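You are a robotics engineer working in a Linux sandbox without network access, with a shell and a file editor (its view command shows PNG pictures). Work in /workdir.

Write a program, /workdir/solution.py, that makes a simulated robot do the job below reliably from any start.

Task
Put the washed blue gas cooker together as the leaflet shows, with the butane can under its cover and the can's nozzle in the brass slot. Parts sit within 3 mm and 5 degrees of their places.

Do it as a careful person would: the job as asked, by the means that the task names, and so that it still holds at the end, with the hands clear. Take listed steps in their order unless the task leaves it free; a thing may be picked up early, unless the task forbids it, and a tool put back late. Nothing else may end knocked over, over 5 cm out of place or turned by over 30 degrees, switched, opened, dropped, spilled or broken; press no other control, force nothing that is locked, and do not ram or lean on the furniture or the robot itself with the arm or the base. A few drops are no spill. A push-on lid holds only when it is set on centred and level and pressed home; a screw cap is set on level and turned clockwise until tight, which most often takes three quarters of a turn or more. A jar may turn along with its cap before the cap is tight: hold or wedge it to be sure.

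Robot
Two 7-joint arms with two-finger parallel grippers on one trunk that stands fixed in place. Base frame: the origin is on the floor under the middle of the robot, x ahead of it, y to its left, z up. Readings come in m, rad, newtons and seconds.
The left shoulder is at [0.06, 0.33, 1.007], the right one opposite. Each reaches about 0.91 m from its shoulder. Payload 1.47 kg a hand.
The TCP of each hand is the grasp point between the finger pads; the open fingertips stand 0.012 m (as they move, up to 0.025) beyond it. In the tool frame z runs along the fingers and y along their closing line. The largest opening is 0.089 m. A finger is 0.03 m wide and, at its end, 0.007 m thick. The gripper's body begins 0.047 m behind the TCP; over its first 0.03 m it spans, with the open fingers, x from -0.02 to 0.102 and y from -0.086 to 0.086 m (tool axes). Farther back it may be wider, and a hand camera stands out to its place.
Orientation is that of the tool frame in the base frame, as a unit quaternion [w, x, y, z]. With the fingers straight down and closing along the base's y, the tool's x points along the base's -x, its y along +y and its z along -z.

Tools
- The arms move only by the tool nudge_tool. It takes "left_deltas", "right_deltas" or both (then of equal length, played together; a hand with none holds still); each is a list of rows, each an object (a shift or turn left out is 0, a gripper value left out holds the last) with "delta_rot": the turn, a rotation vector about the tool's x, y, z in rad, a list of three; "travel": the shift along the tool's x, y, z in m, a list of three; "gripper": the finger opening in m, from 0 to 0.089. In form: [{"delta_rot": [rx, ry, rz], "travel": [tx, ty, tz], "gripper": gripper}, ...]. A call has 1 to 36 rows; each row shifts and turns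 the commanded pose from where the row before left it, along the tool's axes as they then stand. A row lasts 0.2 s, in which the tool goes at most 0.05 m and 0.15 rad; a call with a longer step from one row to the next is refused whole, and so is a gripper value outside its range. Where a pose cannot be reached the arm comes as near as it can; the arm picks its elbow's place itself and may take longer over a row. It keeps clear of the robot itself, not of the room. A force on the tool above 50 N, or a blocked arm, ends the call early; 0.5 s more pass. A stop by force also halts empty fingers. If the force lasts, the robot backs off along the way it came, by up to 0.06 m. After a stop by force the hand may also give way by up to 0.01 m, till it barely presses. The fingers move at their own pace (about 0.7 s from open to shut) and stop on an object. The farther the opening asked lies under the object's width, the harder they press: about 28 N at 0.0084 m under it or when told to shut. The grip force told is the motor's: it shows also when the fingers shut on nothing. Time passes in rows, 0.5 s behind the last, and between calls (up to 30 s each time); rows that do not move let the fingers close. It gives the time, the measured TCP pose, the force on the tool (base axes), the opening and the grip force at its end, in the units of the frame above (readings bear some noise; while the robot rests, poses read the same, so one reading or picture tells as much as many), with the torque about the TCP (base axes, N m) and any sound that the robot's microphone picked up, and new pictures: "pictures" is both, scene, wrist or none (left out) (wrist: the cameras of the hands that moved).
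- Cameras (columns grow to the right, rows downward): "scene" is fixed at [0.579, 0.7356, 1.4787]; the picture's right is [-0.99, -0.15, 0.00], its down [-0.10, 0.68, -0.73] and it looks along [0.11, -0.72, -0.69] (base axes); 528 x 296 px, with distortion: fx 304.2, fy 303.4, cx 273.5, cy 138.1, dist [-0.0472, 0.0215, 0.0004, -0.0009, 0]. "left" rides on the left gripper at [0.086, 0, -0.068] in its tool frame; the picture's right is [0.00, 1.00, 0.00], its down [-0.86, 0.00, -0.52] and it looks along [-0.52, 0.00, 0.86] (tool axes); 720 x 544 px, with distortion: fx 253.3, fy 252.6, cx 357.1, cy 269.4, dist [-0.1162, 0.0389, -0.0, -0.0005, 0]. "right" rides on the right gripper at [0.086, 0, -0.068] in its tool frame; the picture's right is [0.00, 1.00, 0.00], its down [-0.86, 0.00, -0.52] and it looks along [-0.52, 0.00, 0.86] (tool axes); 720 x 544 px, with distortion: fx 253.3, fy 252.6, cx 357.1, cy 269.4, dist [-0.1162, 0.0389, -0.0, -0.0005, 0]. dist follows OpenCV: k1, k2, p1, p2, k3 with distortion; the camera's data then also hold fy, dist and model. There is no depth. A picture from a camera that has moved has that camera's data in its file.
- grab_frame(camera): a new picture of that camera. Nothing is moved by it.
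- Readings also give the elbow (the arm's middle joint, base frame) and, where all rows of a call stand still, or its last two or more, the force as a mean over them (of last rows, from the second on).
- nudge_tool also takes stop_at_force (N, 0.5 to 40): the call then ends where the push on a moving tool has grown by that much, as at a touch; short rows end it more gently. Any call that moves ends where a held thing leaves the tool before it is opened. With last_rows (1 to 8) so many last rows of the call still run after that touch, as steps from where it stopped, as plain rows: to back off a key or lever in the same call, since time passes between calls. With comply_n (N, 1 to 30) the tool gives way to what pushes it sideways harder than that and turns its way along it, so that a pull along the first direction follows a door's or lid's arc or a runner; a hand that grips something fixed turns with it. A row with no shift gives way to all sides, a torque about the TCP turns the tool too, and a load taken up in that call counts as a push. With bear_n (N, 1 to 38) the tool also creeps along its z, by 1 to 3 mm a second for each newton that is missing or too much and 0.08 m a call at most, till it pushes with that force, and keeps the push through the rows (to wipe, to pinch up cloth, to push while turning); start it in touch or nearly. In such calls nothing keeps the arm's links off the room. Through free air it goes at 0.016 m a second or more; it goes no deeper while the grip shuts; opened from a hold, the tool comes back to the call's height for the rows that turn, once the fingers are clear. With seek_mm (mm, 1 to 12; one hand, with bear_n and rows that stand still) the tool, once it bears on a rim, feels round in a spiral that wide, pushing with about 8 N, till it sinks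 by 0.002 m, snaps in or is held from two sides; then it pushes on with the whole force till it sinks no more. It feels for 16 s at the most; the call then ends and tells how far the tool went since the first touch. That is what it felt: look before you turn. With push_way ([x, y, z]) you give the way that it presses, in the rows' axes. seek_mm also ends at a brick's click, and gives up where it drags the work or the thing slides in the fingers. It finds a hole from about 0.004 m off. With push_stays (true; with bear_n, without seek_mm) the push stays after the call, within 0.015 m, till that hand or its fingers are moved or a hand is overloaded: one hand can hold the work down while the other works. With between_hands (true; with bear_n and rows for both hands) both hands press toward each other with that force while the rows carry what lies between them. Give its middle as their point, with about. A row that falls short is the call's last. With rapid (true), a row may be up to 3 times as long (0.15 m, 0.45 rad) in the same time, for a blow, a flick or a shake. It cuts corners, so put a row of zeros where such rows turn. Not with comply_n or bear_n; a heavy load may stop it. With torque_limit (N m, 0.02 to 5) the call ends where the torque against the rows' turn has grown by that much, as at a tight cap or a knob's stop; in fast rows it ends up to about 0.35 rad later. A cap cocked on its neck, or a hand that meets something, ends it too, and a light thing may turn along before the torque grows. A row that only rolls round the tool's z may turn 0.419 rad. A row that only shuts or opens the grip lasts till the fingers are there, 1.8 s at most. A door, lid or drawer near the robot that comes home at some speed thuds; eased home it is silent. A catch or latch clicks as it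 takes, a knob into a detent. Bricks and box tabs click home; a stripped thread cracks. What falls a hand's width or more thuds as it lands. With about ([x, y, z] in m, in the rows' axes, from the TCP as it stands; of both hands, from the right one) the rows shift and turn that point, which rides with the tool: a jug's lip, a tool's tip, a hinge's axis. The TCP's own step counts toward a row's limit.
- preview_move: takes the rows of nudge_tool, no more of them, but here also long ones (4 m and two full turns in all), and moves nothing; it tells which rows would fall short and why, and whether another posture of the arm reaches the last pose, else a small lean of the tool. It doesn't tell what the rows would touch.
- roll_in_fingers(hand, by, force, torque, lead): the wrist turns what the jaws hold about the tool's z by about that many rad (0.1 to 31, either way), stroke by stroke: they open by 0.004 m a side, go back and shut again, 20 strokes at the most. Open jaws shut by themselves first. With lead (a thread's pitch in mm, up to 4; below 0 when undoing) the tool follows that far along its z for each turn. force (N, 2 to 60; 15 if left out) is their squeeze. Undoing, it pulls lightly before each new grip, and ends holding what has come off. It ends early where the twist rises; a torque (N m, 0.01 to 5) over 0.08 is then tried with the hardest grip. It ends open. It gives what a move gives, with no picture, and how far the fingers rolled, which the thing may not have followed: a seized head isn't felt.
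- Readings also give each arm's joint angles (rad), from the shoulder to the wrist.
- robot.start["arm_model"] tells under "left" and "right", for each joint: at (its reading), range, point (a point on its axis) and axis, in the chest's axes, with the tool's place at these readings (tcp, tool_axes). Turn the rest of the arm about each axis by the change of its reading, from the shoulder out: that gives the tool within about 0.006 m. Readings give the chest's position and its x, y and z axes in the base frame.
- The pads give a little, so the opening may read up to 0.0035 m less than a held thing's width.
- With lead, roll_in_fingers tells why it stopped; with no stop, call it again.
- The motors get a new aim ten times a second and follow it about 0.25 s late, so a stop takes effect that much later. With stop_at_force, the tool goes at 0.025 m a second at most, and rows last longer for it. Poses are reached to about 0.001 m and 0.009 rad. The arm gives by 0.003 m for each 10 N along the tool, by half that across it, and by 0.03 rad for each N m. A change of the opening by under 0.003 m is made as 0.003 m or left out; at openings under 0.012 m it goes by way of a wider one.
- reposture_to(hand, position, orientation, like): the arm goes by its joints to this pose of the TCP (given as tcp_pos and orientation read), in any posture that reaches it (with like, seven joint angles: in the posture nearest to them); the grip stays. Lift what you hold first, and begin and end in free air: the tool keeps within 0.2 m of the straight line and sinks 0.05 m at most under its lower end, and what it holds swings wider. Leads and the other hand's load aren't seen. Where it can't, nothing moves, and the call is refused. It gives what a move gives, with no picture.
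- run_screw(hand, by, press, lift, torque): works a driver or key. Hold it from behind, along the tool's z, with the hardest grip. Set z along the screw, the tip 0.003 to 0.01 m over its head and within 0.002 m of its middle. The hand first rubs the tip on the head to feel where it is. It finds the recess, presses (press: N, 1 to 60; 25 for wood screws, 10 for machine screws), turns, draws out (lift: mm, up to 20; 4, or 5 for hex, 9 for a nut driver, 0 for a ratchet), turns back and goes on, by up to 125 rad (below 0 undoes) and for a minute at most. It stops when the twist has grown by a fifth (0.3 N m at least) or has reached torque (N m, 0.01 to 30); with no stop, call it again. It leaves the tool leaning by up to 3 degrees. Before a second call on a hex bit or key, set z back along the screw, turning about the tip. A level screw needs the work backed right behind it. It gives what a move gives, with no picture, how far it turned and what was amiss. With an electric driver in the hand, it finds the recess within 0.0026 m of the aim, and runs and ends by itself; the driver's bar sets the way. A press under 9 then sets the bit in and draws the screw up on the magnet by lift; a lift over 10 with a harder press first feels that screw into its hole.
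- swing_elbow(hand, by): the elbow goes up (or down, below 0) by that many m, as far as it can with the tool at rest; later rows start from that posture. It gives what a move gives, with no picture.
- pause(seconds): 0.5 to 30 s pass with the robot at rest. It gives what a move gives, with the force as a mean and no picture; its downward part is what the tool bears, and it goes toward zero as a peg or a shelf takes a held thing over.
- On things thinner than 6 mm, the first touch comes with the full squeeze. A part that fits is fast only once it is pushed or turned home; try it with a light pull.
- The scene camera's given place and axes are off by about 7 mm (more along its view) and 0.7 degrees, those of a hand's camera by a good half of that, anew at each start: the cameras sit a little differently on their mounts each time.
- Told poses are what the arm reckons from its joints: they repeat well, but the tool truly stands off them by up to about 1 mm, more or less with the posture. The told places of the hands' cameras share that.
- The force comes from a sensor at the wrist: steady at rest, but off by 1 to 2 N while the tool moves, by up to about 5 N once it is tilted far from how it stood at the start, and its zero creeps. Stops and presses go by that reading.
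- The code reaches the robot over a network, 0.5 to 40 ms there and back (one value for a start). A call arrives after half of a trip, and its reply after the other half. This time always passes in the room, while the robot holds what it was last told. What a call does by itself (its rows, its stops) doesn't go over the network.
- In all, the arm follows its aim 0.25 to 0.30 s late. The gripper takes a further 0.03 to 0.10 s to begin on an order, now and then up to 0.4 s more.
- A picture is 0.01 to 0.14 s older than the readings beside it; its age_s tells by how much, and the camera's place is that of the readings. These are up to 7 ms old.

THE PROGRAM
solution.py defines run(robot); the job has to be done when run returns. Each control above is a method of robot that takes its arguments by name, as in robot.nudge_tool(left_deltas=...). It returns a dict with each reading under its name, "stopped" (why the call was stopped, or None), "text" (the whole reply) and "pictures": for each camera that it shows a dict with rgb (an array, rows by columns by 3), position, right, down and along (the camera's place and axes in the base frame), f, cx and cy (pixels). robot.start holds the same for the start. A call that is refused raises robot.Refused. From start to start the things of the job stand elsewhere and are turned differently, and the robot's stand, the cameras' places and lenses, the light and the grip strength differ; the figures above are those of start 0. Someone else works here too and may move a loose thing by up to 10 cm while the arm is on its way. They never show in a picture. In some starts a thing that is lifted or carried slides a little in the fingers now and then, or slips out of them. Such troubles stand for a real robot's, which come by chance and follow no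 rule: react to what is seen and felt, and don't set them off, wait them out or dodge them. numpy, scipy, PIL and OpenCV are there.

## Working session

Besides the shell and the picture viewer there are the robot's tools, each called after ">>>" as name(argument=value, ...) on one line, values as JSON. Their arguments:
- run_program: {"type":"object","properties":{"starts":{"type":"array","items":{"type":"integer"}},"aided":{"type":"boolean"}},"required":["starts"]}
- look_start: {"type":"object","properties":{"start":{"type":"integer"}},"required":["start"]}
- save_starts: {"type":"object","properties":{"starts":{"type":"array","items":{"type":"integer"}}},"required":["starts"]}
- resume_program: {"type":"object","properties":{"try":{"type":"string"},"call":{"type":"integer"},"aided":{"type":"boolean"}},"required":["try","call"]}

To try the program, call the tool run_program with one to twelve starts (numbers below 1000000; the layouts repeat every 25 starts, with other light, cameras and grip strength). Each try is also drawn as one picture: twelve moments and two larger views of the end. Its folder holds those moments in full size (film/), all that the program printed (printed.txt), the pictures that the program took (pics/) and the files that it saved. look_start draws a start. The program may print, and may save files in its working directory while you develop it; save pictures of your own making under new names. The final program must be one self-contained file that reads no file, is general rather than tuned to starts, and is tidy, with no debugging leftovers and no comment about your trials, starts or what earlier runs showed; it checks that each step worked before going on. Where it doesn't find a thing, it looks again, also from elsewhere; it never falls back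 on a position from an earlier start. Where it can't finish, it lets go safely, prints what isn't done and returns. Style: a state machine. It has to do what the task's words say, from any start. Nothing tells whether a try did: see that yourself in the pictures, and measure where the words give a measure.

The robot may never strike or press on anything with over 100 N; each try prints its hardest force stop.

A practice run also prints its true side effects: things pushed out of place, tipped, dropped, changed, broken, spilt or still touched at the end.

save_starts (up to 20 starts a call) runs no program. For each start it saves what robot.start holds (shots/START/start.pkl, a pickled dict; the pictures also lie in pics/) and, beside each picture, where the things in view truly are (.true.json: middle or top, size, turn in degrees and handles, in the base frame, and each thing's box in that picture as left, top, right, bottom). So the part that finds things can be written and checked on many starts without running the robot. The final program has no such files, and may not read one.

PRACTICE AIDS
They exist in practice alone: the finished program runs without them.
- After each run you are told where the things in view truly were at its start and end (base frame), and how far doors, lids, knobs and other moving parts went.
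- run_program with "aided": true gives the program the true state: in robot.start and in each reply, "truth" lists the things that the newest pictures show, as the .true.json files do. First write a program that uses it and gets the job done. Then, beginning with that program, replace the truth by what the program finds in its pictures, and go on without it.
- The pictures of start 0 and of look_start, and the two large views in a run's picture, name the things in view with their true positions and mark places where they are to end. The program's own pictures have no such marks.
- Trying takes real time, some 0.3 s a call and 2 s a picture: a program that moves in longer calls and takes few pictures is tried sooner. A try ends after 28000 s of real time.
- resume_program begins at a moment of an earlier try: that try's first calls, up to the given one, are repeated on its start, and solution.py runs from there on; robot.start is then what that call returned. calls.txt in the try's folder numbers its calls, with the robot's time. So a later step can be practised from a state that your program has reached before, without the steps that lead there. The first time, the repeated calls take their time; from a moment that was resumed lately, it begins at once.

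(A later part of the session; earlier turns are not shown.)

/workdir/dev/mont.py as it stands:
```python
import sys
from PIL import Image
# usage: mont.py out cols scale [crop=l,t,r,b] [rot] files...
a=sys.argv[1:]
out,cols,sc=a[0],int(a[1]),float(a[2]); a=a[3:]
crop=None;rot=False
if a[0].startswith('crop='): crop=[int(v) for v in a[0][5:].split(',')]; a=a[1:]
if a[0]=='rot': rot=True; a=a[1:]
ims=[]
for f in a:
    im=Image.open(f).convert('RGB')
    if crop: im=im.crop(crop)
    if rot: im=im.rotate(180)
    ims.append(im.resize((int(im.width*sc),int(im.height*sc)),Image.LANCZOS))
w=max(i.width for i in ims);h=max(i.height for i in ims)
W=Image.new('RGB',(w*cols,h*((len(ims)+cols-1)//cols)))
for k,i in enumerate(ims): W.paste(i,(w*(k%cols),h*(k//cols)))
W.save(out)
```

>>> run_program(starts=[2083,2084,2085,2086,2087,2088,2089,2090,2091,2092,2093,2094])

```text
start 2083: the program ran to its end; ended at 577 s after 335 calls; force stops 0; side effects: none; picture: runs/041_start2083/film.png
truly, at the start (base frame, m): blue cooker body middle [0.651, -0.06, 0.793], turned -90.0 degrees; round drip pan middle [0.735, 0.175, 0.76], turned -90.0 degrees; black pan support middle [0.73, -0.295, 0.78], turned -90.0 degrees; silver burner cup middle [0.575, 0.12, 0.764], turned -90.0 degrees; brass flame ring middle [0.55, 0.218, 0.76], turned 143.0 degrees; black burner cap middle [0.548, 0.333, 0.759], turned -62.0 degrees; green butane can middle [0.566, -0.24, 0.82], turned -172.0 degrees; blue can cover middle [0.716, -0.463, 0.794], turned -113.0 degrees
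truly, at the end (base frame, m): blue cooker body middle [0.651, -0.06, 0.793], turned -90.0 degrees; round drip pan middle [0.66, -0.018, 0.826], turned -109.0 degrees; black pan support middle [0.659, -0.017, 0.849], turned -90.0 degrees; silver burner cup middle [0.66, -0.017, 0.833], turned -93.0 degrees; black burner cap middle [0.661, -0.016, 0.857], turned 26.0 degrees; green butane can middle [0.654, -0.149, 0.81], turned 90.0 degrees; blue can cover middle [0.659, -0.148, 0.82], turned -90.0 degrees
The drip pan is in place.
The silver cup is in place.
The brass ring is in place.
The black cap is in place.
The pan support is in place.
The butane can is in place.
The can cover is in place.
The cooker is put together.

start 2084: the program ran to its end; ended at 553 s after 308 calls; force stops 0; side effects: none; picture: runs/041_start2084/film.png
truly, at the start (base frame, m): blue cooker body middle [0.629, -0.068, 0.793], turned 22.0 degrees; round drip pan middle [0.735, 0.175, 0.76], turned -90.0 degrees; black pan support middle [0.73, -0.295, 0.78], turned -90.0 degrees; silver burner cup middle [0.53, 0.206, 0.764], turned -166.0 degrees; brass flame ring middle [0.53, 0.395, 0.755], turned 150.0 degrees; black burner cap middle [0.643, 0.313, 0.759], turned -4.0 degrees; green butane can middle [0.522, -0.268, 0.82], turned -78.0 degrees; blue can cover middle [0.686, -0.468, 0.794], turned 75.0 degrees
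truly, at the end (base frame, m): blue cooker body middle [0.629, -0.068, 0.793], turned 22.0 degrees; round drip pan middle [0.588, -0.075, 0.826], turned -117.0 degrees; black pan support middle [0.587, -0.075, 0.849], turned -68.0 degrees; silver burner cup middle [0.587, -0.075, 0.833], turned 170.0 degrees; brass flame ring middle [0.588, -0.075, 0.847], turned 80.0 degrees; black burner cap middle [0.588, -0.075, 0.857], turned -41.0 degrees; blue can cover middle [0.707, -0.028, 0.82], turned -158.0 degrees
The drip pan is in place.
The silver cup is in place.
Setback in CARRY: the part has left the hand.
The brass ring is in place.
The black cap is in place.
The pan support is in place.
The butane can is in place.
The can cover is in place.
The cooker is put together.

start 2085: the program ran to its end; ended at 1333 s after 623 calls; force stops 0; side effects: none; picture: runs/041_start2085/film.png
truly, at the start (base frame, m): blue cooker body middle [0.647, 0.004, 0.793], turned -91.0 degrees; round drip pan middle [0.734, 0.238, 0.76], turned -91.0 degrees; black pan support middle [0.722, -0.232, 0.78], turned -91.0 degrees; silver burner cup middle [0.491, 0.378, 0.76], turned 169.0 degrees; brass flame ring middle [0.541, 0.286, 0.76], turned 37.0 degrees; black burner cap middle [0.607, 0.431, 0.759], turned 34.0 degrees; green butane can middle [0.527, -0.201, 0.82], turned -55.0 degrees; blue can cover middle [0.673, -0.404, 0.794], turned 147.0 degrees; yellow prep board middle [0.656, 0.004, 0.746], turned -91.0 degrees
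truly, at the end (base frame, m): blue cooker body middle [0.647, 0.004, 0.793], turned -91.0 degrees; round drip pan middle [0.656, 0.045, 0.826], turned -112.0 degrees; black pan support middle [0.697, -0.155, 0.81], turned -89.0 degrees; silver burner cup middle [0.656, 0.045, 0.833], turned 22.0 degrees; brass flame ring middle [0.655, 0.045, 0.847], turned 15.0 degrees; black burner cap middle [0.655, 0.045, 0.857], turned -1.0 degrees; green butane can middle [0.527, -0.201, 0.82], turned -55.0 degrees; blue can cover middle [0.673, -0.404, 0.794], turned 147.0 degrees
The drip pan is in place.
The silver cup is in place.
The brass ring is in place.
Setback in CARRY: the part has left the hand.
The black cap is in place.
Setback in CARRY: the part has left the hand.
Not done: pan support, butane can, can cover

start 2086: the program ran to its end; ended at 513 s after 302 calls; force stops 0; side effects: none; picture: runs/041_start2086/film.png
truly, at the start (base frame, m): blue cooker body middle [0.645, -0.056, 0.793], turned -91.0 degrees; round drip pan middle [0.733, 0.178, 0.76], turned -91.0 degrees; black pan support middle [0.721, -0.292, 0.78], turned -91.0 degrees; silver burner cup middle [0.506, 0.207, 0.764], turned 138.0 degrees; brass flame ring middle [0.566, 0.362, 0.76], turned -14.0 degrees; black burner cap middle [0.672, 0.312, 0.759], turned -7.0 degrees; green butane can middle [0.496, -0.268, 0.82], turned 92.0 degrees; blue can cover middle [0.535, -0.403, 0.794], turned 128.0 degrees; yellow prep board middle [0.654, -0.056, 0.746], turned -91.0 degrees
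truly, at the end (base frame, m): blue cooker body middle [0.645, -0.056, 0.793], turned -91.0 degrees; round drip pan middle [0.656, -0.014, 0.826], turned -104.0 degrees; black pan support middle [0.655, -0.014, 0.849], turned -91.0 degrees; brass flame ring middle [0.656, -0.013, 0.847], turned -112.0 degrees; black burner cap middle [0.656, -0.013, 0.857], turned -74.0 degrees
The drip pan is in place.
The silver cup is in place.
The brass ring is in place.
The black cap is in place.
The pan support is in place.
The butane can is in place.
The can cover is in place.
The cooker is put together.

start 2087: the program ran to its end; ended at 440 s after 251 calls; force stops 0; side effects: none; picture: runs/041_start2087/film.png
truly, at the start (base frame, m): blue cooker body middle [0.614, -0.092, 0.793], turned 176.0 degrees; round drip pan middle [0.715, 0.191, 0.76], turned -3.0 degrees; black pan support middle [0.73, -0.295, 0.78], turned -90.0 degrees; silver burner cup middle [0.487, 0.105, 0.759], turned -63.0 degrees; brass flame ring middle [0.539, 0.227, 0.76], turned 87.0 degrees; black burner cap middle [0.562, 0.33, 0.759], turned -145.0 degrees; green butane can middle [0.507, -0.309, 0.82], turned 85.0 degrees; blue can cover middle [0.573, -0.417, 0.794], turned 86.0 degrees
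truly, at the end (base frame, m): blue cooker body middle [0.614, -0.092, 0.793], turned 176.0 degrees; round drip pan middle [0.656, -0.104, 0.826], turned -29.0 degrees; black pan support middle [0.655, -0.104, 0.849], turned -95.0 degrees; silver burner cup middle [0.655, -0.104, 0.833], turned -138.0 degrees; brass flame ring middle [0.656, -0.104, 0.847], turned 62.0 degrees; black burner cap middle [0.656, -0.103, 0.857], turned 65.0 degrees; green butane can middle [0.526, -0.088, 0.81], turned 176.0 degrees; blue can cover middle [0.526, -0.094, 0.82], turned 176.0 degrees
The drip pan is in place.
The silver cup is in place.
The brass ring is in place.
The black cap is in place.
The pan support is in place.
The butane can is in place.
The can cover is in place.
The cooker is put together.

start 2088: the program ran to its end; ended at 733 s after 387 calls; force stops 0; side effects: none; picture: runs/041_start2088/film.png
truly, at the start (base frame, m): blue cooker body middle [0.552, 0.092, 0.793], turned -90.0 degrees; round drip pan middle [0.636, 0.327, 0.76], turned -90.0 degrees; black pan support middle [0.631, -0.143, 0.78], turned -90.0 degrees; silver burner cup middle [0.407, 0.321, 0.764], turned -100.0 degrees; brass flame ring middle [0.462, 0.447, 0.76], turned 19.0 degrees; black burner cap middle [0.564, 0.461, 0.759], turned 91.0 degrees; green butane can middle [0.438, -0.147, 0.82], turned 166.0 degrees; blue can cover middle [0.459, -0.286, 0.794], turned 3.0 degrees; yellow prep board middle [0.561, 0.092, 0.746], turned -90.0 degrees
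truly, at the end (base frame, m): blue cooker body middle [0.552, 0.092, 0.793], turned -90.0 degrees; round drip pan middle [0.562, 0.134, 0.826], turned -101.0 degrees; black pan support middle [0.562, 0.134, 0.849], turned 0.0 degrees; silver burner cup middle [0.561, 0.134, 0.833], turned -123.0 degrees; brass flame ring middle [0.561, 0.133, 0.847], turned -30.0 degrees; black burner cap middle [0.561, 0.133, 0.857], turned 60.0 degrees; blue can cover middle [0.561, 0.004, 0.82], turned 90.0 degrees
The drip pan is in place.
The silver cup is in place.
Setback in CARRY: the part has left the hand.
The brass ring is in place.
The black cap is in place.
Setback in CARRY: the part has left the hand.
The pan support is in place.
The butane can is in place.
Setback in CARRY: the part has left the hand.
Setback in CARRY: the part has left the hand.
The can cover is in place.
The cooker is put together.

start 2089: the program ran to its end; ended at 453 s after 257 calls; force stops 0; side effects: none; picture: runs/041_start2089/film.png
truly, at the start (base frame, m): blue cooker body middle [0.651, -0.01, 0.793], turned -90.0 degrees; round drip pan middle [0.735, 0.225, 0.76], turned -90.0 degrees; black pan support middle [0.705, -0.228, 0.78], turned 0.0 degrees; silver burner cup middle [0.479, 0.25, 0.761], turned 158.0 degrees; brass flame ring middle [0.576, 0.321, 0.76], turned -165.0 degrees; black burner cap middle [0.612, 0.439, 0.755], turned -122.0 degrees; green butane can middle [0.539, -0.243, 0.82], turned -140.0 degrees; blue can cover middle [0.569, -0.418, 0.794], turned 157.0 degrees; yellow prep board middle [0.66, -0.01, 0.746], turned -90.0 degrees
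truly, at the end (base frame, m): blue cooker body middle [0.651, -0.01, 0.793], turned -90.0 degrees; round drip pan middle [0.66, 0.031, 0.826], turned -113.0 degrees; black pan support middle [0.661, 0.032, 0.849], turned 0.0 degrees; silver burner cup middle [0.66, 0.032, 0.833], turned 79.0 degrees; brass flame ring middle [0.66, 0.031, 0.847], turned 169.0 degrees; black burner cap middle [0.66, 0.031, 0.857], turned -162.0 degrees; blue can cover middle [0.66, -0.098, 0.82], turned 90.0 degrees
The drip pan is in place.
The silver cup is in place.
The brass ring is in place.
The black cap is in place.
The pan support is in place.
The butane can is in place.
The can cover is in place.
The cooker is put together.

start 2090: the program ran to its end; ended at 545 s after 298 calls; force stops 0; side effects: none; picture: runs/041_start2090/film.png
truly, at the start (base frame, m): blue cooker body middle [0.554, 0.043, 0.794], turned -14.0 degrees; round drip pan middle [0.675, 0.282, 0.76], turned -89.0 degrees; black pan support middle [0.679, -0.188, 0.78], turned -89.0 degrees; silver burner cup middle [0.452, 0.291, 0.764], turned 159.0 degrees; brass flame ring middle [0.49, 0.467, 0.76], turned -30.0 degrees; black burner cap middle [0.617, 0.408, 0.759], turned 65.0 degrees; green butane can middle [0.462, -0.163, 0.82], turned -105.0 degrees; blue can cover middle [0.619, -0.345, 0.794], turned -67.0 degrees; yellow prep board middle [0.605, 0.045, 0.746], turned -89.0 degrees
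truly, at the end (base frame, m): blue cooker body middle [0.555, 0.044, 0.793], turned -14.0 degrees; round drip pan middle [0.518, 0.063, 0.826], turned -124.0 degrees; black pan support middle [0.517, 0.065, 0.849], turned -104.0 degrees; silver burner cup middle [0.517, 0.064, 0.833], turned 123.0 degrees; brass flame ring middle [0.517, 0.063, 0.847], turned -80.0 degrees; black burner cap middle [0.517, 0.063, 0.857], turned 24.0 degrees; green butane can middle [0.642, 0.026, 0.81], turned 166.0 degrees; blue can cover middle [0.643, 0.03, 0.82], turned 165.0 degrees
Setback in CARRY: the part has left the hand.
The drip pan is in place.
The silver cup is in place.
The brass ring is in place.
The black cap is in place.
The pan support is in place.
The butane can is in place.
The can cover is in place.
The cooker is put together.

start 2091: the program ran to its end; ended at 442 s after 251 calls; force stops 0; side effects: none; picture: runs/041_start2091/film.png
truly, at the start (base frame, m): blue cooker body middle [0.642, -0.026, 0.793], turned 87.0 degrees; round drip pan middle [0.785, 0.225, 0.76], turned -90.0 degrees; black pan support middle [0.78, -0.245, 0.78], turned -90.0 degrees; silver burner cup middle [0.578, 0.427, 0.764], turned -174.0 degrees; brass flame ring middle [0.597, 0.26, 0.76], turned -21.0 degrees; black burner cap middle [0.705, 0.392, 0.759], turned 102.0 degrees; green butane can middle [0.584, -0.219, 0.82], turned -176.0 degrees; blue can cover middle [0.683, -0.404, 0.794], turned -92.0 degrees; yellow prep board middle [0.71, -0.01, 0.746], turned -90.0 degrees
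truly, at the end (base frame, m): blue cooker body middle [0.642, -0.026, 0.793], turned 88.0 degrees; round drip pan middle [0.631, -0.068, 0.826], turned -116.0 degrees; black pan support middle [0.629, -0.069, 0.849], turned -93.0 degrees; silver burner cup middle [0.631, -0.068, 0.833], turned 61.0 degrees; brass flame ring middle [0.631, -0.068, 0.847], turned 67.0 degrees; black burner cap middle [0.631, -0.068, 0.857], turned 56.0 degrees; blue can cover middle [0.636, 0.061, 0.82], turned -93.0 degrees
The drip pan is in place.
The silver cup is in place.
The brass ring is in place.
The black cap is in place.
The pan support is in place.
The butane can is in place.
The can cover is in place.
The cooker is put together.

start 2092: the program ran to its end; ended at 509 s after 289 calls; force stops 0; side effects: none; picture: runs/041_start2092/film.png
truly, at the start (base frame, m): blue cooker body middle [0.686, -0.038, 0.793], turned -180.0 degrees; round drip pan middle [0.793, 0.189, 0.76], turned -93.0 degrees; black pan support middle [0.776, -0.251, 0.78], turned -91.0 degrees; silver burner cup middle [0.552, 0.178, 0.764], turned 80.0 degrees; brass flame ring middle [0.626, 0.256, 0.76], turned -91.0 degrees; black burner cap middle [0.676, 0.382, 0.759], turned 69.0 degrees; green butane can middle [0.656, -0.257, 0.82], turned -67.0 degrees; blue can cover middle [0.731, -0.416, 0.794], turned -66.0 degrees; yellow prep board middle [0.708, -0.015, 0.746], turned -91.0 degrees
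truly, at the end (base frame, m): blue cooker body middle [0.686, -0.038, 0.793], turned -180.0 degrees; round drip pan middle [0.729, -0.046, 0.826], turned -93.0 degrees; black pan support middle [0.728, -0.047, 0.849], turned 0.0 degrees; silver burner cup middle [0.728, -0.047, 0.833], turned 60.0 degrees; brass flame ring middle [0.729, -0.047, 0.847], turned 169.0 degrees; black burner cap middle [0.729, -0.047, 0.857], turned -41.0 degrees; blue can cover middle [0.597, -0.047, 0.82], turned 1.0 degrees
The drip pan is in place.
The silver cup is in place.
The brass ring is in place.
The black cap is in place.
The pan support is in place.
The butane can is in place.
The can cover is in place.
The cooker is put together.

start 2093: the program ran to its end; ended at 449 s after 253 calls; force stops 0; side effects: none; picture: runs/041_start2093/film.png
truly, at the start (base frame, m): blue cooker body middle [0.643, -0.062, 0.793], turned -90.0 degrees; round drip pan middle [0.728, 0.173, 0.76], turned -90.0 degrees; black pan support middle [0.721, -0.297, 0.78], turned -90.0 degrees; silver burner cup middle [0.497, 0.158, 0.764], turned 167.0 degrees; brass flame ring middle [0.568, 0.208, 0.76], turned -90.0 degrees; black burner cap middle [0.609, 0.288, 0.759], turned 75.0 degrees; green butane can middle [0.558, -0.293, 0.82], turned -4.0 degrees; blue can cover middle [0.578, -0.453, 0.794], turned -75.0 degrees; yellow prep board middle [0.652, -0.062, 0.746], turned -90.0 degrees
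truly, at the end (base frame, m): blue cooker body middle [0.643, -0.062, 0.793], turned -90.0 degrees; round drip pan middle [0.653, -0.02, 0.826], turned -112.0 degrees; black pan support middle [0.653, -0.02, 0.849], turned -90.0 degrees; silver burner cup middle [0.653, -0.02, 0.833], turned 139.0 degrees; brass flame ring middle [0.653, -0.02, 0.847], turned -45.0 degrees; black burner cap middle [0.654, -0.021, 0.857], turned 162.0 degrees; green butane can middle [0.647, -0.149, 0.81], turned -90.0 degrees; blue can cover middle [0.652, -0.15, 0.82], turned -90.0 degrees
The drip pan is in place.
The silver cup is in place.
The brass ring is in place.
The black cap is in place.
The pan support is in place.
The butane can is in place.
The can cover is in place.
The cooker is put together.

start 2094: the program ran to its end; ended at 458 s after 267 calls; force stops 0; side effects: none; picture: runs/041_start2094/film.png
truly, at the start (base frame, m): blue cooker body middle [0.684, 0.098, 0.793], turned -92.0 degrees; round drip pan middle [0.777, 0.329, 0.76], turned -92.0 degrees; black pan support middle [0.753, -0.14, 0.78], turned -92.0 degrees; silver burner cup middle [0.587, 0.29, 0.764], turned 51.0 degrees; brass flame ring middle [0.618, 0.37, 0.76], turned -92.0 degrees; black burner cap middle [0.634, 0.476, 0.759], turned 52.0 degrees; green butane can middle [0.625, -0.098, 0.82], turned -150.0 degrees; blue can cover middle [0.732, -0.303, 0.794], turned -71.0 degrees
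truly, at the end (base frame, m): blue cooker body middle [0.684, 0.098, 0.793], turned -92.0 degrees; round drip pan middle [0.695, 0.139, 0.826], turned -115.0 degrees; black pan support middle [0.694, 0.14, 0.849], turned -92.0 degrees; silver burner cup middle [0.695, 0.139, 0.833], turned 43.0 degrees; brass flame ring middle [0.695, 0.139, 0.847], turned -93.0 degrees; black burner cap middle [0.695, 0.139, 0.857], turned 19.0 degrees; blue can cover middle [0.689, 0.01, 0.82], turned -92.0 degrees
The drip pan is in place.
The silver cup is in place.
The brass ring is in place.
The black cap is in place.
The pan support is in place.
The butane can is in place.
The can cover is in place.
The cooker is put together.
```

>>> run_program(starts=[2095])

```text
start 2095: the program ran to its end; ended at 437 s after 260 calls; force stops 0; side effects: none; picture: runs/042_start2095/film.png
truly, at the start (base frame, m): blue cooker body middle [0.602, -0.011, 0.793], turned -90.0 degrees; round drip pan middle [0.672, 0.233, 0.76], turned 120.0 degrees; black pan support middle [0.681, -0.246, 0.78], turned -90.0 degrees; silver burner cup middle [0.511, 0.177, 0.764], turned 1.0 degrees; brass flame ring middle [0.511, 0.269, 0.76], turned 16.0 degrees; black burner cap middle [0.543, 0.445, 0.75], turned -12.0 degrees; green butane can middle [0.497, -0.248, 0.82], turned -26.0 degrees; blue can cover middle [0.634, -0.371, 0.794], turned 92.0 degrees
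truly, at the end (base frame, m): blue cooker body middle [0.602, -0.011, 0.793], turned -90.0 degrees; round drip pan middle [0.61, 0.031, 0.826], turned 101.0 degrees; black pan support middle [0.611, 0.031, 0.849], turned -90.0 degrees; silver burner cup middle [0.611, 0.032, 0.833], turned -14.0 degrees; brass flame ring middle [0.611, 0.032, 0.847], turned -6.0 degrees; black burner cap middle [0.611, 0.031, 0.857], turned -72.0 degrees; blue can cover middle [0.612, -0.099, 0.82], turned 90.0 degrees
The drip pan is in place.
The silver cup is in place.
The brass ring is in place.
The black cap is in place.
The pan support is in place.
The butane can is in place.
The can cover is in place.
The cooker is put together.
```

```bash
cd /workdir && cp solution.py solution_v27.py.txt && rm -rf src_v27 && cp -r src src_v27 && ls runs | tail -30 && ls runs/041_start2085 && python dev/mont.py v/a.png 4 0.5 $(ls runs/041_start2086/pics/*.png | tail -8) && wc -l src/*.py
```

```text
039_start2067
039_start2068
039_start2069
039_start2070
039_start2071
040_start2072
040_start2073
040_start2074
040_start2075
040_start2076
040_start2077
040_start2078
040_start2079
040_start2080
040_start2081
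040_start2082
040_start2096
041_start2083
041_start2084
041_start2085
041_start2086
041_start2087
041_start2088
041_start2089
041_start2090
041_start2091
041_start2092
041_start2093
041_start2094
042_start2095
calls.txt
film
film.png
pics
printed.txt
solution.py
   108 src/a_geom.py
   101 src/b_kin.py
   175 src/c_shapes.py
   188 src/d_models.py
   258 src/e_fit.py
   291 src/f_find.py
   393 src/g_plan.py
   102 src/h_arm.py
   570 src/i_job.py
  2186 total
```

View /workdir/v/a.png

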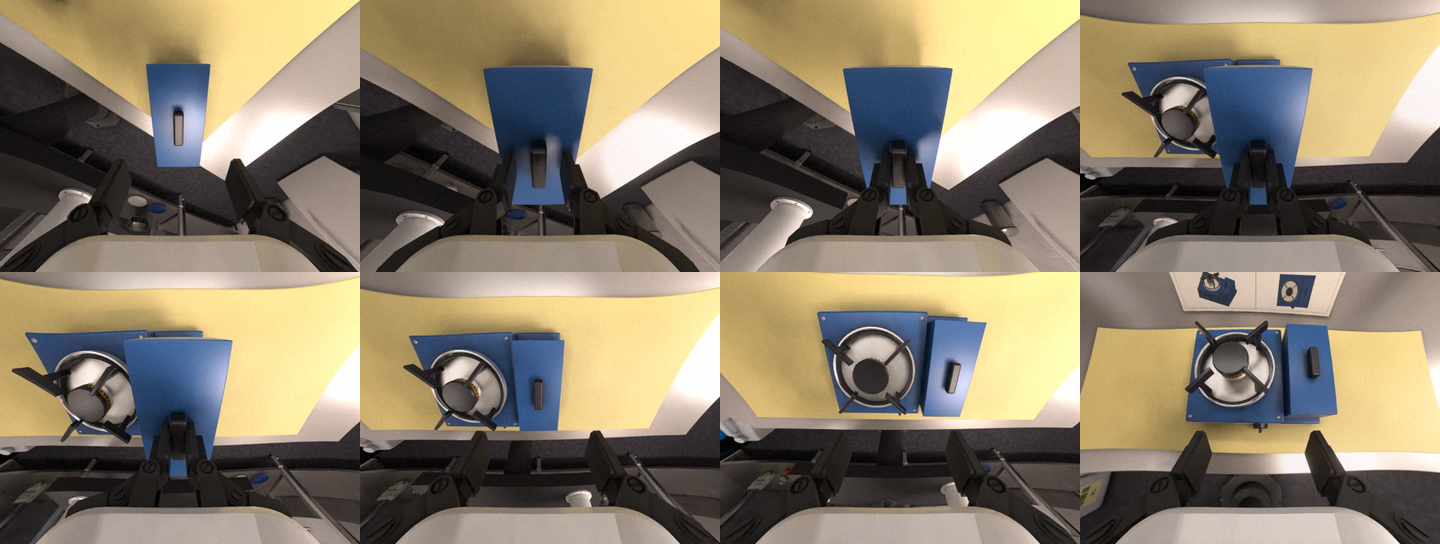

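View /workdir/runs/041_start2085/film.png

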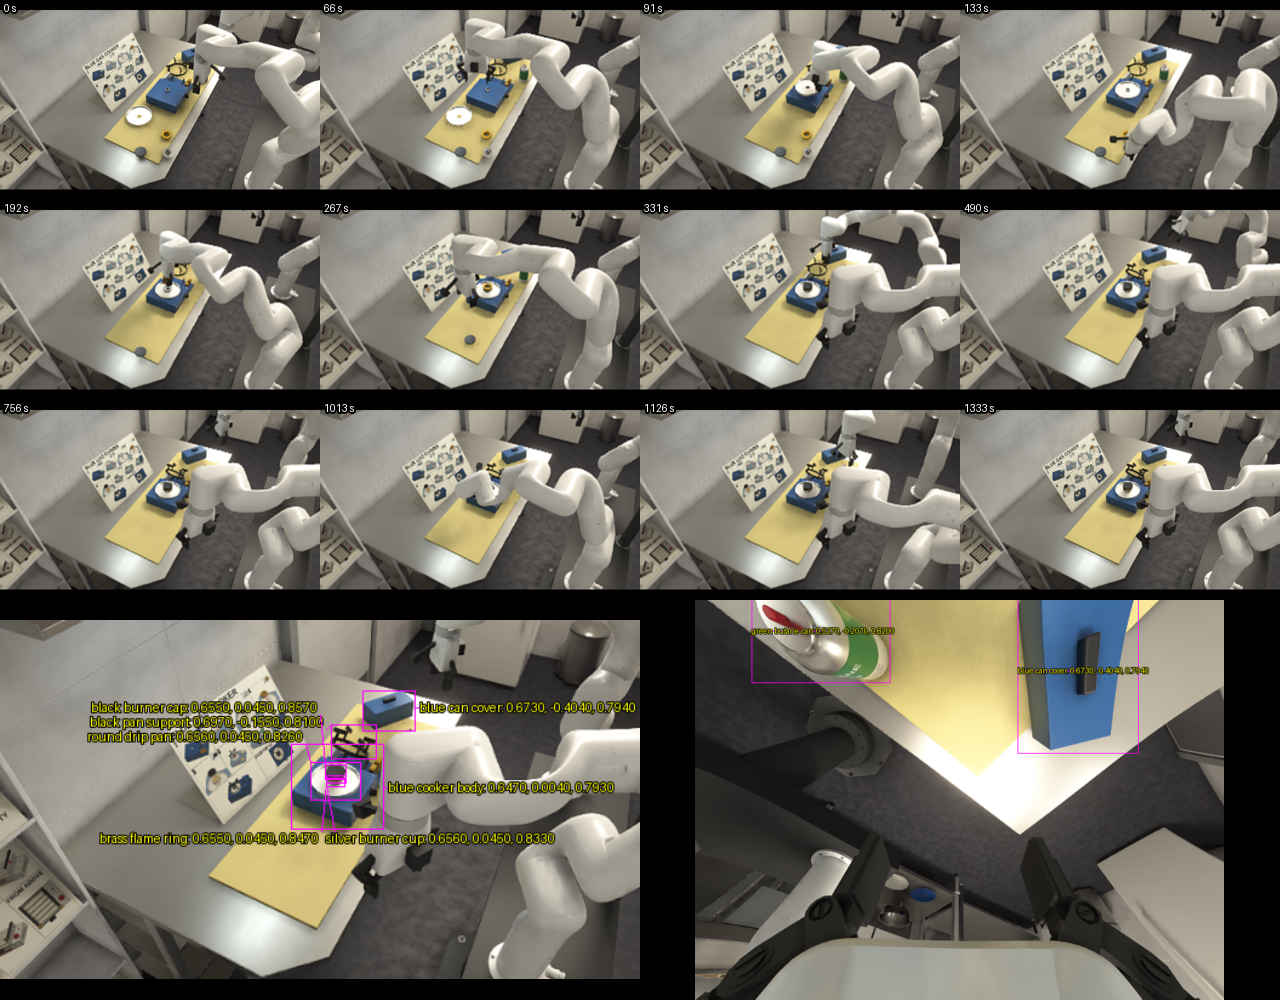

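```bash
cd /workdir && cat runs/041_start2085/printed.txt | head -60; ls runs/041_start2085/pics | wc -l; cat runs/041_start2086/printed.txt
```

```text
The drip pan is in place.
The silver cup is in place.
The brass ring is in place.
Setback in CARRY: the part has left the hand.
The black cap is in place.
Setback in CARRY: the part has left the hand.
Not done: pan support, butane can, can cover
238
The drip pan is in place.
The silver cup is in place.
The brass ring is in place.
The black cap is in place.
The pan support is in place.
The butane can is in place.
The can cover is in place.
The cooker is put together.
```

```bash
cd /workdir && ls runs/041_start2085/pics/*.png | sed 's/.*\///' | tr '\n' ' '; echo; sed -n 1,20p runs/041_start2085/calls.txt; cat src/f_find.py
```

```text
000_left.png 000_right.png 000_scene.png 004_left.png 006_left.png 009_left.png 013_right.png 016_right.png 018_right.png 025_left.png 031_left.png 036_left.png 041_left.png 044_left.png 055_left.png 064_left.png 070_left.png 075_left.png 079_left.png 081_left.png 091_left.png 098_left.png 104_left.png 109_left.png 113_left.png 116_left.png 126_left.png 129_left.png 135_left.png 140_left.png 148_left.png 151_left.png 155_left.png 161_left.png 169_left.png 174_left.png 179_left.png 182_left.png 184_left.png 200_left.png 211_right.png 217_right.png 221_right.png 231_right.png 234_right.png 241_right.png 248_right.png 258_left.png 264_left.png 271_left.png 274_left.png 283_right.png 286_right.png 293_right.png 296_right.png 305_left.png 311_left.png 314_left.png 323_right.png 331_left.png 337_left.png 343_left.png 350_left.png 356_left.png 362_left.png 365_left.png 375_right.png 378_right.png 381_right.png 384_right.png 394_left.png 401_left.png 404_left.png 413_right.png 420_left.png 427_left.png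 434_left.png 441_left.png 447_left.png 453_left.png 456_left.png 465_right.png 468_right.png 475_right.png 478_right.png 488_left.png 494_left.png 497_left.png 505_right.png 512_left.png 518_left.png 524_left.png 531_left.png 537_left.png 543_left.png 546_left.png 555_right.png 559_right.png 562_right.png 566_right.png 575_left.png 581_left.png 587_right.png 590_right.png 593_right.png 597_right.png 603_right.png 613_left.png 619_left.png 625_left.png 628_left.png 637_right.png 640_right.png 646_right.png 649_right.png 658_left.png 664_left.png 667_left.png 676_right.png 
1 3.0 s reposture_to
2 6.9 s reposture_to
3 7.9 s nudge_tool
4 10.5 s reposture_to
5 12.3 s nudge_tool
6 15.7 s reposture_to
7 16.6 s nudge_tool
8 20.4 s reposture_to
9 22.8 s reposture_to
10 23.7 s nudge_tool
11 25.5 s reposture_to
12 26.5 s nudge_tool
13 29.9 s reposture_to
14 30.8 s nudge_tool
15 34.5 s reposture_to
16 66.3 s reposture_to
17 66.4 s preview_move
18 68.8 s nudge_tool
19 69.8 s nudge_tool
20 71.2 s nudge_tool

# ---------------------------------------------------------------------------------------- finding things

WORKTOP = 0.752
CELL = 4 * MM
FLOOR_PLAN = np.stack(np.meshgrid(np.arange(0.24, 1.1, CELL), np.arange(-0.8, 0.8, CELL), indexing="ij"), -1)
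ON_THE_FLAT = (0.02, 0.02, 1e-5, 1e-5, 1e-5, 0.3)
SNUG = (2 * MM, 2 * MM, 2 * MM, 2 * DEG, 2 * DEG, 2 * DEG)
STANDING = (0.6 * MM, 0.6 * MM, 0.2 * MM, 0.06 * DEG, 0.06 * DEG, 0.25 * DEG)


def lattice(*spans, step):
    """All shifts up to the spans along x, y and z."""
    return np.array(list(itertools.product(*(np.arange(-int(s / step), int(s / step) + 1) * step for s in spans))))


def plan_view(views, maps, heights, masks=None):
    """The mean of a map of each view over the floor plan at given heights, and how many views show each cell."""
    points = np.dstack([FLOOR_PLAN, np.broadcast_to(heights, FLOOR_PLAN.shape[:2])])
    total, count = 0, 0
    for k, (view, image) in enumerate(zip(views, maps)):
        local = apply(inverse(view.camera), points).astype(np.float32)
        pixels = view.pixels(local)
        weight = view.shows(pixels) * ramp(local[..., 2], 0.03, 0.05) * (view.read(masks[k], pixels) if masks else 1)
        total, count = total + view.read(image, pixels) * weight, count + weight
    return (total / np.maximum(count, 0.5)).astype(np.float32), count


def disc_mean(image, radius):
    n = int(radius / CELL) + 1
    kernel = (np.hypot(*np.mgrid[-n:n + 1, -n:n + 1]) * CELL <= radius).astype(np.float32)
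    return cv2.filter2D(image, -1, kernel / kernel.sum())


def peaks(score, count, apart):
    score, found = score.copy(), []
    while len(found) < count and score.max() > 0:
        found.append(FLOOR_PLAN.reshape(-1, 2)[score.argmax()])
        score[np.linalg.norm(FLOOR_PLAN - found[-1], axis=2) < apart] = 0
    return found


def roundness(view):
    """How strongly edges of all directions meet near each pixel."""
    size = np.linalg.norm(view.grain(1), axis=2)
    return cv2.GaussianBlur(size, (0, 0), 9) - np.linalg.norm(view.grain(9), axis=2)


def lowest(thing, T):
    return apply(T, thing.shape.skin)[:, 2].min()


def tilt(T):
    return angle_between(T[:3, 2], Z)


def attitudes(thing, toppled):
    """The rotations in which a thing may lie: as it is put out, or also after a fall."""
    if thing.round:
        tilts = (15, 30, 45, 60) if thing.shape.reach < 0.05 else ()
        tilts += (90, 120, 150) if toppled else ()
        leaning = [rot(Z * a * DEG) @ rot(Y * t * DEG) for t in tilts for a in range(0, 360, 30 if t != 90 else 12)]
        return [np.eye(3), *leaning] + [rot(X * math.pi)] * toppled
    sides = [np.eye(3)] + [rot(axis * a * DEG) for axis, a in ((X, 90), (Y, 90), (X, 180)) if toppled]
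    return [rot(Z * a) @ R for k, R in enumerate(sides)
            for a in np.arange(0, 2 * math.pi if k else thing.period, 7.5 * DEG)]


def upright_axes(thing, T):
    """A round thing's pose, turned about its own axis so that its x axis climbs most steeply."""
    if not thing.round or abs(T[2, 2]) > math.cos(DEG):
        return T
    up = T[2, :3]
    return T @ turn_z(math.atan2(up[1], up[0]))


def nearest_views(views, point, count):
    """The views that show a point, nearest first."""
    showing = [view for view in views if apply(inverse(view.camera), point)[2] > 0.03
               and view.shows(view.project(point[None, None]))[0, 0] > 0.5]
    return sorted(showing, key=lambda view: np.linalg.norm(view.camera[:3, 3] - point))[:count]


def best_starts(shape, guesses, shifts, views, blur, count, rough=False):
    """The guessed poses, each at its best shift, that lie best on the edges in the views."""
    rated = []
    for T in guesses:
        match, weight = sum(view.evidence(shape, T, shifts, blur, rough) for view in views)
        score = match / np.sqrt(weight + 20)
        rated.append((score.max(), shifted(T, shifts[score.argmax()])))
    return sorted(rated, key=lambda item: -item[0])[:count]


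def align_lens(lens, views):
    """Finds the fingers in a camera's pictures, which tells roughly where the camera sits."""
    for span, step, blur in ((12 * MM, 2 * MM, 3), (2 * MM, 0.5 * MM, 1.5)):
        shifts = lattice(span, span, span, step=step)
        match = sum(view.evidence(view.hand, view.tool, shifts @ view.tool[:3, :3].T, blur)[0] for view in views)
        lens.mount = shifted(lens.mount, -shifts[match.argmax()])


def calibrate(world, views):
    """Refines the cameras' mounts and the poses of all known things together.
    The parts keep their height over the board, and what lies flat stays flat."""
    lenses, things = list({view.lens: None for view in views}), list(world.poses)
    slots = {item: slice(6 * k, 6 * k + 6) for k, item in enumerate(lenses + things)}
    rows = np.eye(6 * len(slots))
    prior = np.diag(np.tile(1 / np.square([5 * MM] * 3 + [0.1] * 3), len(slots)))
    for thing in things:
        ties = rows[slots[thing]][2:5] - np.outer(X, rows[slots[BOARD]][2])
        if tilt(world.poses[thing]) < 0.05 * DEG:
            prior += ties.T @ ties * 1e13
        elif thing is not BODY:
            prior += np.outer(ties[0], ties[0]) * 1e13
    for span in (5, 3, 2, 2):
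        A, b = prior.copy(), np.zeros(len(prior))
        for lens in lenses:
            firmness = 1 / np.square([6 * MM] * 3 + [0.5 * DEG] * 3)
            A[slots[lens], slots[lens]] += np.diag(firmness)
            b[slots[lens]] += firmness * offset_from(inverse(NOMINAL_MOUNT) @ lens.mount, np.eye(4))
        for view, thing in itertools.product(views, [None] + [t for t in things if t is not BOARD]):
            shape, T = (view.hand, view.tool) if thing is None else (thing.shape, world.poses[thing])
            trace = Trace(view, shape, T, [] if thing is None else world.others(thing))
            if len(trace.points) > 10:
                trace.search(T, span)
                weight, miss, by_shape, by_camera = trace.equations(T, max(0.5 * span, 0.8))
                J = by_camera @ rows[slots[view.lens]] + (0 if thing is None else by_shape @ rows[slots[thing]])
                A += J.T @ (J * weight[:, None])
                b += J.T @ (weight * miss)
        step = -np.linalg.solve(A, b)
        for lens in lenses:
            lens.mount = lens.mount @ nudged(np.eye(4), step[slots[lens]])
        for thing in things:
            world.poses[thing] = nudged(world.poses[thing], step[slots[thing]])


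def find_board(views):
    """The board's pose, x pointing away from the robot, or None."""
    yellow, count = plan_view(views, [view.classes[YELLOW] for view in views], WORKTOP)
    inner = cv2.blur(yellow, (int(0.32 / CELL), int(0.88 / CELL))[::-1])
    centre = FLOOR_PLAN.reshape(-1, 2)[inner.argmax()]
    guesses = [pose([*centre, WORKTOP], rot(Z * a * DEG)) for a in np.arange(-12, 12.1, 1.5)]
    starts = [best_starts(BOARD.shape, guesses, lattice(0.02, 0.12, 0, step=6 * MM) + X * x, views, 3, 1)[0]
              for x in (-0.04, 0, 0.04)]
    best = max((fit_pose(BOARD.shape, T, views, slack=ON_THE_FLAT) for _, T in starts), key=lambda fit: fit.score)
    return best.pose if best.score > 0.25 and inner.max() > 0.15 else None


def uncovered(view, things):
    """One where none of the given shapes at their poses can show."""
    mask = np.ones(view.size[::-1], np.float32)
    for shape, T in things:
        local = apply(inverse(view.camera) @ T, shape.skin)
        if local[:, 2].min() > 0.02:
            hull = cv2.convexHull(view.pixels(local).astype(np.int32))
            cv2.polylines(cv2.fillConvexPoly(mask, hull, 0), [hull], True, 0, 9)
    return mask


def spots_for(thing, world, views, on_cooker):
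    """Places on the floor plan, on the cooker or off it, where the views show something like the thing."""
    radius, height = thing.blob_radius, world.ground(FLOOR_PLAN) + thing.blob_at[2]
    masks = [uncovered(view, world.others(SUPPORT, *[BODY] * on_cooker)) for view in views]
    colour, count = plan_view(views, [view.classes[thing.colour] for view in views], height, masks)
    free = world.on_table(FLOOR_PLAN) & (world.on_cooker(FLOOR_PLAN) == on_cooker) & (count > 0.5)
    if thing.colour == BLACK:
        free &= cv2.dilate(cv2.morphologyEx(colour, cv2.MORPH_OPEN, np.ones((20, 20))), np.ones((3, 3))) < 0.85
    known = free.astype(np.float32)
    inner, wider = (disc_mean(colour * known, r) / np.maximum(disc_mean(known, r), 0.6) for r in (radius, 1.4 * radius))
    spots = peaks((inner - 0.9 * wider - 0.01) * known, 2 if on_cooker else 3, 1.3 * radius)
    if thing.colour in (SILVER, BLACK):
        busy = plan_view(views, [roundness(view) for view in views], height, masks)[0]
        busy = peaks(disc_mean(busy * known, 0.8 * radius) * known, 2 if on_cooker else 6, 1.5 * radius)
        spots += [spot for spot in busy if all(np.linalg.norm(spot - other) > 0.3 * radius for other in spots)]
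    return spots


def settle_fit(thing, world, T, views):
    """Fits the thing as it may rest: at any tilt, and lying flat if it seems to.  None if it cannot rest there.
    Unsteady and upside-down poses have to fit clearly better than others."""
    shape, others = world.shape(thing), world.others(thing)
    free = fit_pose(shape, T, views, others, slack=(0.02, 0.02, 0.004, 0.15, 0.15, 0.3))
    T, middle, fits = free.pose, apply(free.pose, thing.shape.middle), []
    if thing is BODY:
        if world.squarely_on_board(T, 3 * MM):
            flat = pose([*T[:2, 3], world.table + BOARD_THICKNESS], rot(Z * heading(T)))
            return fit_pose(shape, flat, views, others, (4, 2, 2), ON_THE_FLAT)
        return free if abs(T[2, 3] - world.table - BOARD_THICKNESS) < 9 * MM and tilt(T) < 6 * DEG else None
    if abs(T[2, 2]) > math.cos(8 * DEG):
        R = rot(swing(T[:3, 2], Z * np.sign(T[2, 2]))) @ T[:3, :3]
        for R in (R, R @ rot(X * math.pi))[:1 + (thing in (RING, CAP))]:
            flat = pose([*middle[:2], 0], R)
            flat = shifted(flat, Z * (world.ground(middle[:2]) - lowest(thing, flat)))
            if abs(apply(flat, shape.middle)[2] - middle[2]) < 10 * MM:
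                fits.append(fit_pose(shape, flat, views, others, (5, 3, 2, 2), ON_THE_FLAT))
    landed = world.landed(thing, T, unit(sum(unit(view.camera[:3, 3] - middle) for view in views)))
    if landed is not None:
        fits.append(fit_pose(shape, landed, views, others, (4, 2, 2), (0.02, 0.02, 0.3 * MM, 0.02, 0.02, 0.1)))
        fits[-1].merit -= 0.04
    for fit in fits:
        fit.pose = upright_axes(thing, fit.pose)
        fit.merit *= world.steadiness(thing, fit.pose) * (0.85 if tilt(fit.pose) > 150 * DEG else 1)
    return max(fits, key=lambda fit: fit.merit, default=None)


def resting_poses(thing, world, spot, toppled):
    """The poses in which the thing could lie at a spot of the floor plan, the plain upright ones first."""
    ground, slab, poses = float(world.ground(spot)), BOARD.shape.solids[0], []
    at_edge = world.over(BOARD, slab, spot, 0.04) > world.over(BOARD, slab, spot, -0.04)
    for R in attitudes(thing, toppled):
        T = pose([*(spot - (R @ thing.blob_at)[:2]), 0], R)
        levels = (world.table + BOARD_THICKNESS, world.table) if at_edge and thing is not BODY else (ground,)
        poses += [shifted(T, Z * (level - lowest(thing, T))) for level in levels]
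    return poses


def lead_at(thing, world, views, spot, toppled):
    """How well the thing suits the edges round a spot, the views that show it, and the poses to fit it from.
    A body seen before has not turned far."""
    shape, rest = world.shape(thing), world.without(thing)
    known = world.poses.get(BODY) if thing is BODY else None
    near = nearest_views(views, np.r_[spot, rest.ground(spot) + thing.blob_at[2]], 4)
    near = near or ([] if known is None else views[-1:])
    if not near:
        return 0, [], []
    span, step = (48 * MM, 6 * MM) if shape.reach > 0.09 else (16 * MM, 4 * MM)
    blur = round(float(np.clip(0.6 * step * near[0].scale(np.r_[spot, world.table]), 1.5, 5)))
    guesses = [T for T in resting_poses(thing, rest, spot, toppled) if known is None or gap(T, known)[1] < 50 * DEG]
    rise = 2 * step if rest.on_cooker(spot, 0.02) else 0
    shifts, close = lattice(span, span, rise, step=step) + Z * rise, lattice(step, step, step / 2, step=step / 2)
    plain = best_starts(shape, guesses[:1], shifts, near[:3], blur, 1, rough=True)
    starts = best_starts(shape, guesses, shifts, near[:3], blur, 12, rough=True)
    starts = best_starts(shape, [T for _, T in starts], close, near, max(blur - 1, 1), 3)
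    return starts[0][0], near, [T for _, T in plain + starts]


def best_fit(fits):
    return max((fit for fit in fits if fit and fit.sure), key=lambda fit: fit.merit, default=None)


def find(thing, world, views, toppled=False):
    """Searches the views for a thing.  Returns the best fit, or None."""
    if not views:
        return None
    rest, best = world.without(thing), None
    spots = spots_for(thing, rest, views, False) + spots_for(thing, rest, views, True)
    if thing is BODY and BODY in world.poses:
        spots += list(apply(world.poses[BODY], thing.blob_at)[:2] + lattice(0.08, 0.08, 0, step=0.08)[:, :2])
    leads = sorted((lead_at(thing, world, views, spot, toppled) for spot in spots), key=lambda lead: -lead[0])
    for _, near, starts in leads[:5]:
        best = best_fit([best, *(settle_fit(thing, world, T, near) for T in starts)])
        if best and best.merit > 0.6:
            break
    return best


def fit_cooker(world, views):
    """The cooker's fit close to where it was last seen, at the height and level that it is known to stand at."""
    T, stance = world.poses[BODY], world.stance
    T = pose([*T[:2, 3], stance[2, 3]], rot(Z * (heading(T) - heading(stance))) @ stance[:3, :3])
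    return fit_pose(world.cooker, T, views, world.others(BODY), (5, 3, 2, 2), STANDING)


def refind(thing, world, views):
    """The thing's fit close to where it was last seen or, unless that is convincing, where it fits clearly better."""
    T = world.poses[thing]
    if thing is BODY:
        fits = [fit_cooker(world, views)]
    else:
        near = best_starts(thing.shape, [T], lattice(10 * MM, 10 * MM, 0, step=2 * MM), views, 2, 1)[0][1]
        fits = [settle_fit(thing, world, start, views) for start in (T, near)]
    here = best_fit(fits)
    if here and here.merit > 0.55:
        return here
    there = find(thing, world, views, toppled=tilt(T) > 65 * DEG)
    return there if there and (not here or there.merit > here.merit + 0.1) else here


def fit_held(part, held, world, view):
    """The fit of a part between the fingers, where it may have slid along the pads or turned about their line.
    The farther it would have turned, the better it has to fit."""
    axes, T, others = view.tool[:3, :3], view.tool @ held, world.others(part)
    slack = (5 * MM, 0.2 * MM, 5 * MM, 1 * DEG, 5 * DEG, 1 * DEG)
    fit = fit_pose(part.shape, T, [view], others, slack=slack, axes=axes)
    if fit.merit > 0.65:
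        return fit
    guesses = [view.tool @ pose(rotation=rot(Y * a * DEG)) @ held for a in range(-45, 46, 5)]
    shifts = lattice(35 * MM, 0, 35 * MM, step=2.5 * MM) @ axes.T
    slid = [fit_pose(part.shape, start, [view], others, slack=slack, axes=axes)
            for _, start in best_starts(part.shape, guesses, shifts, [view], 2, 4)]
    return max([fit, *slid], key=lambda other: other.merit - 0.03 * (other is not fit) - 0.15 * gap(other.pose, T)[1])
```

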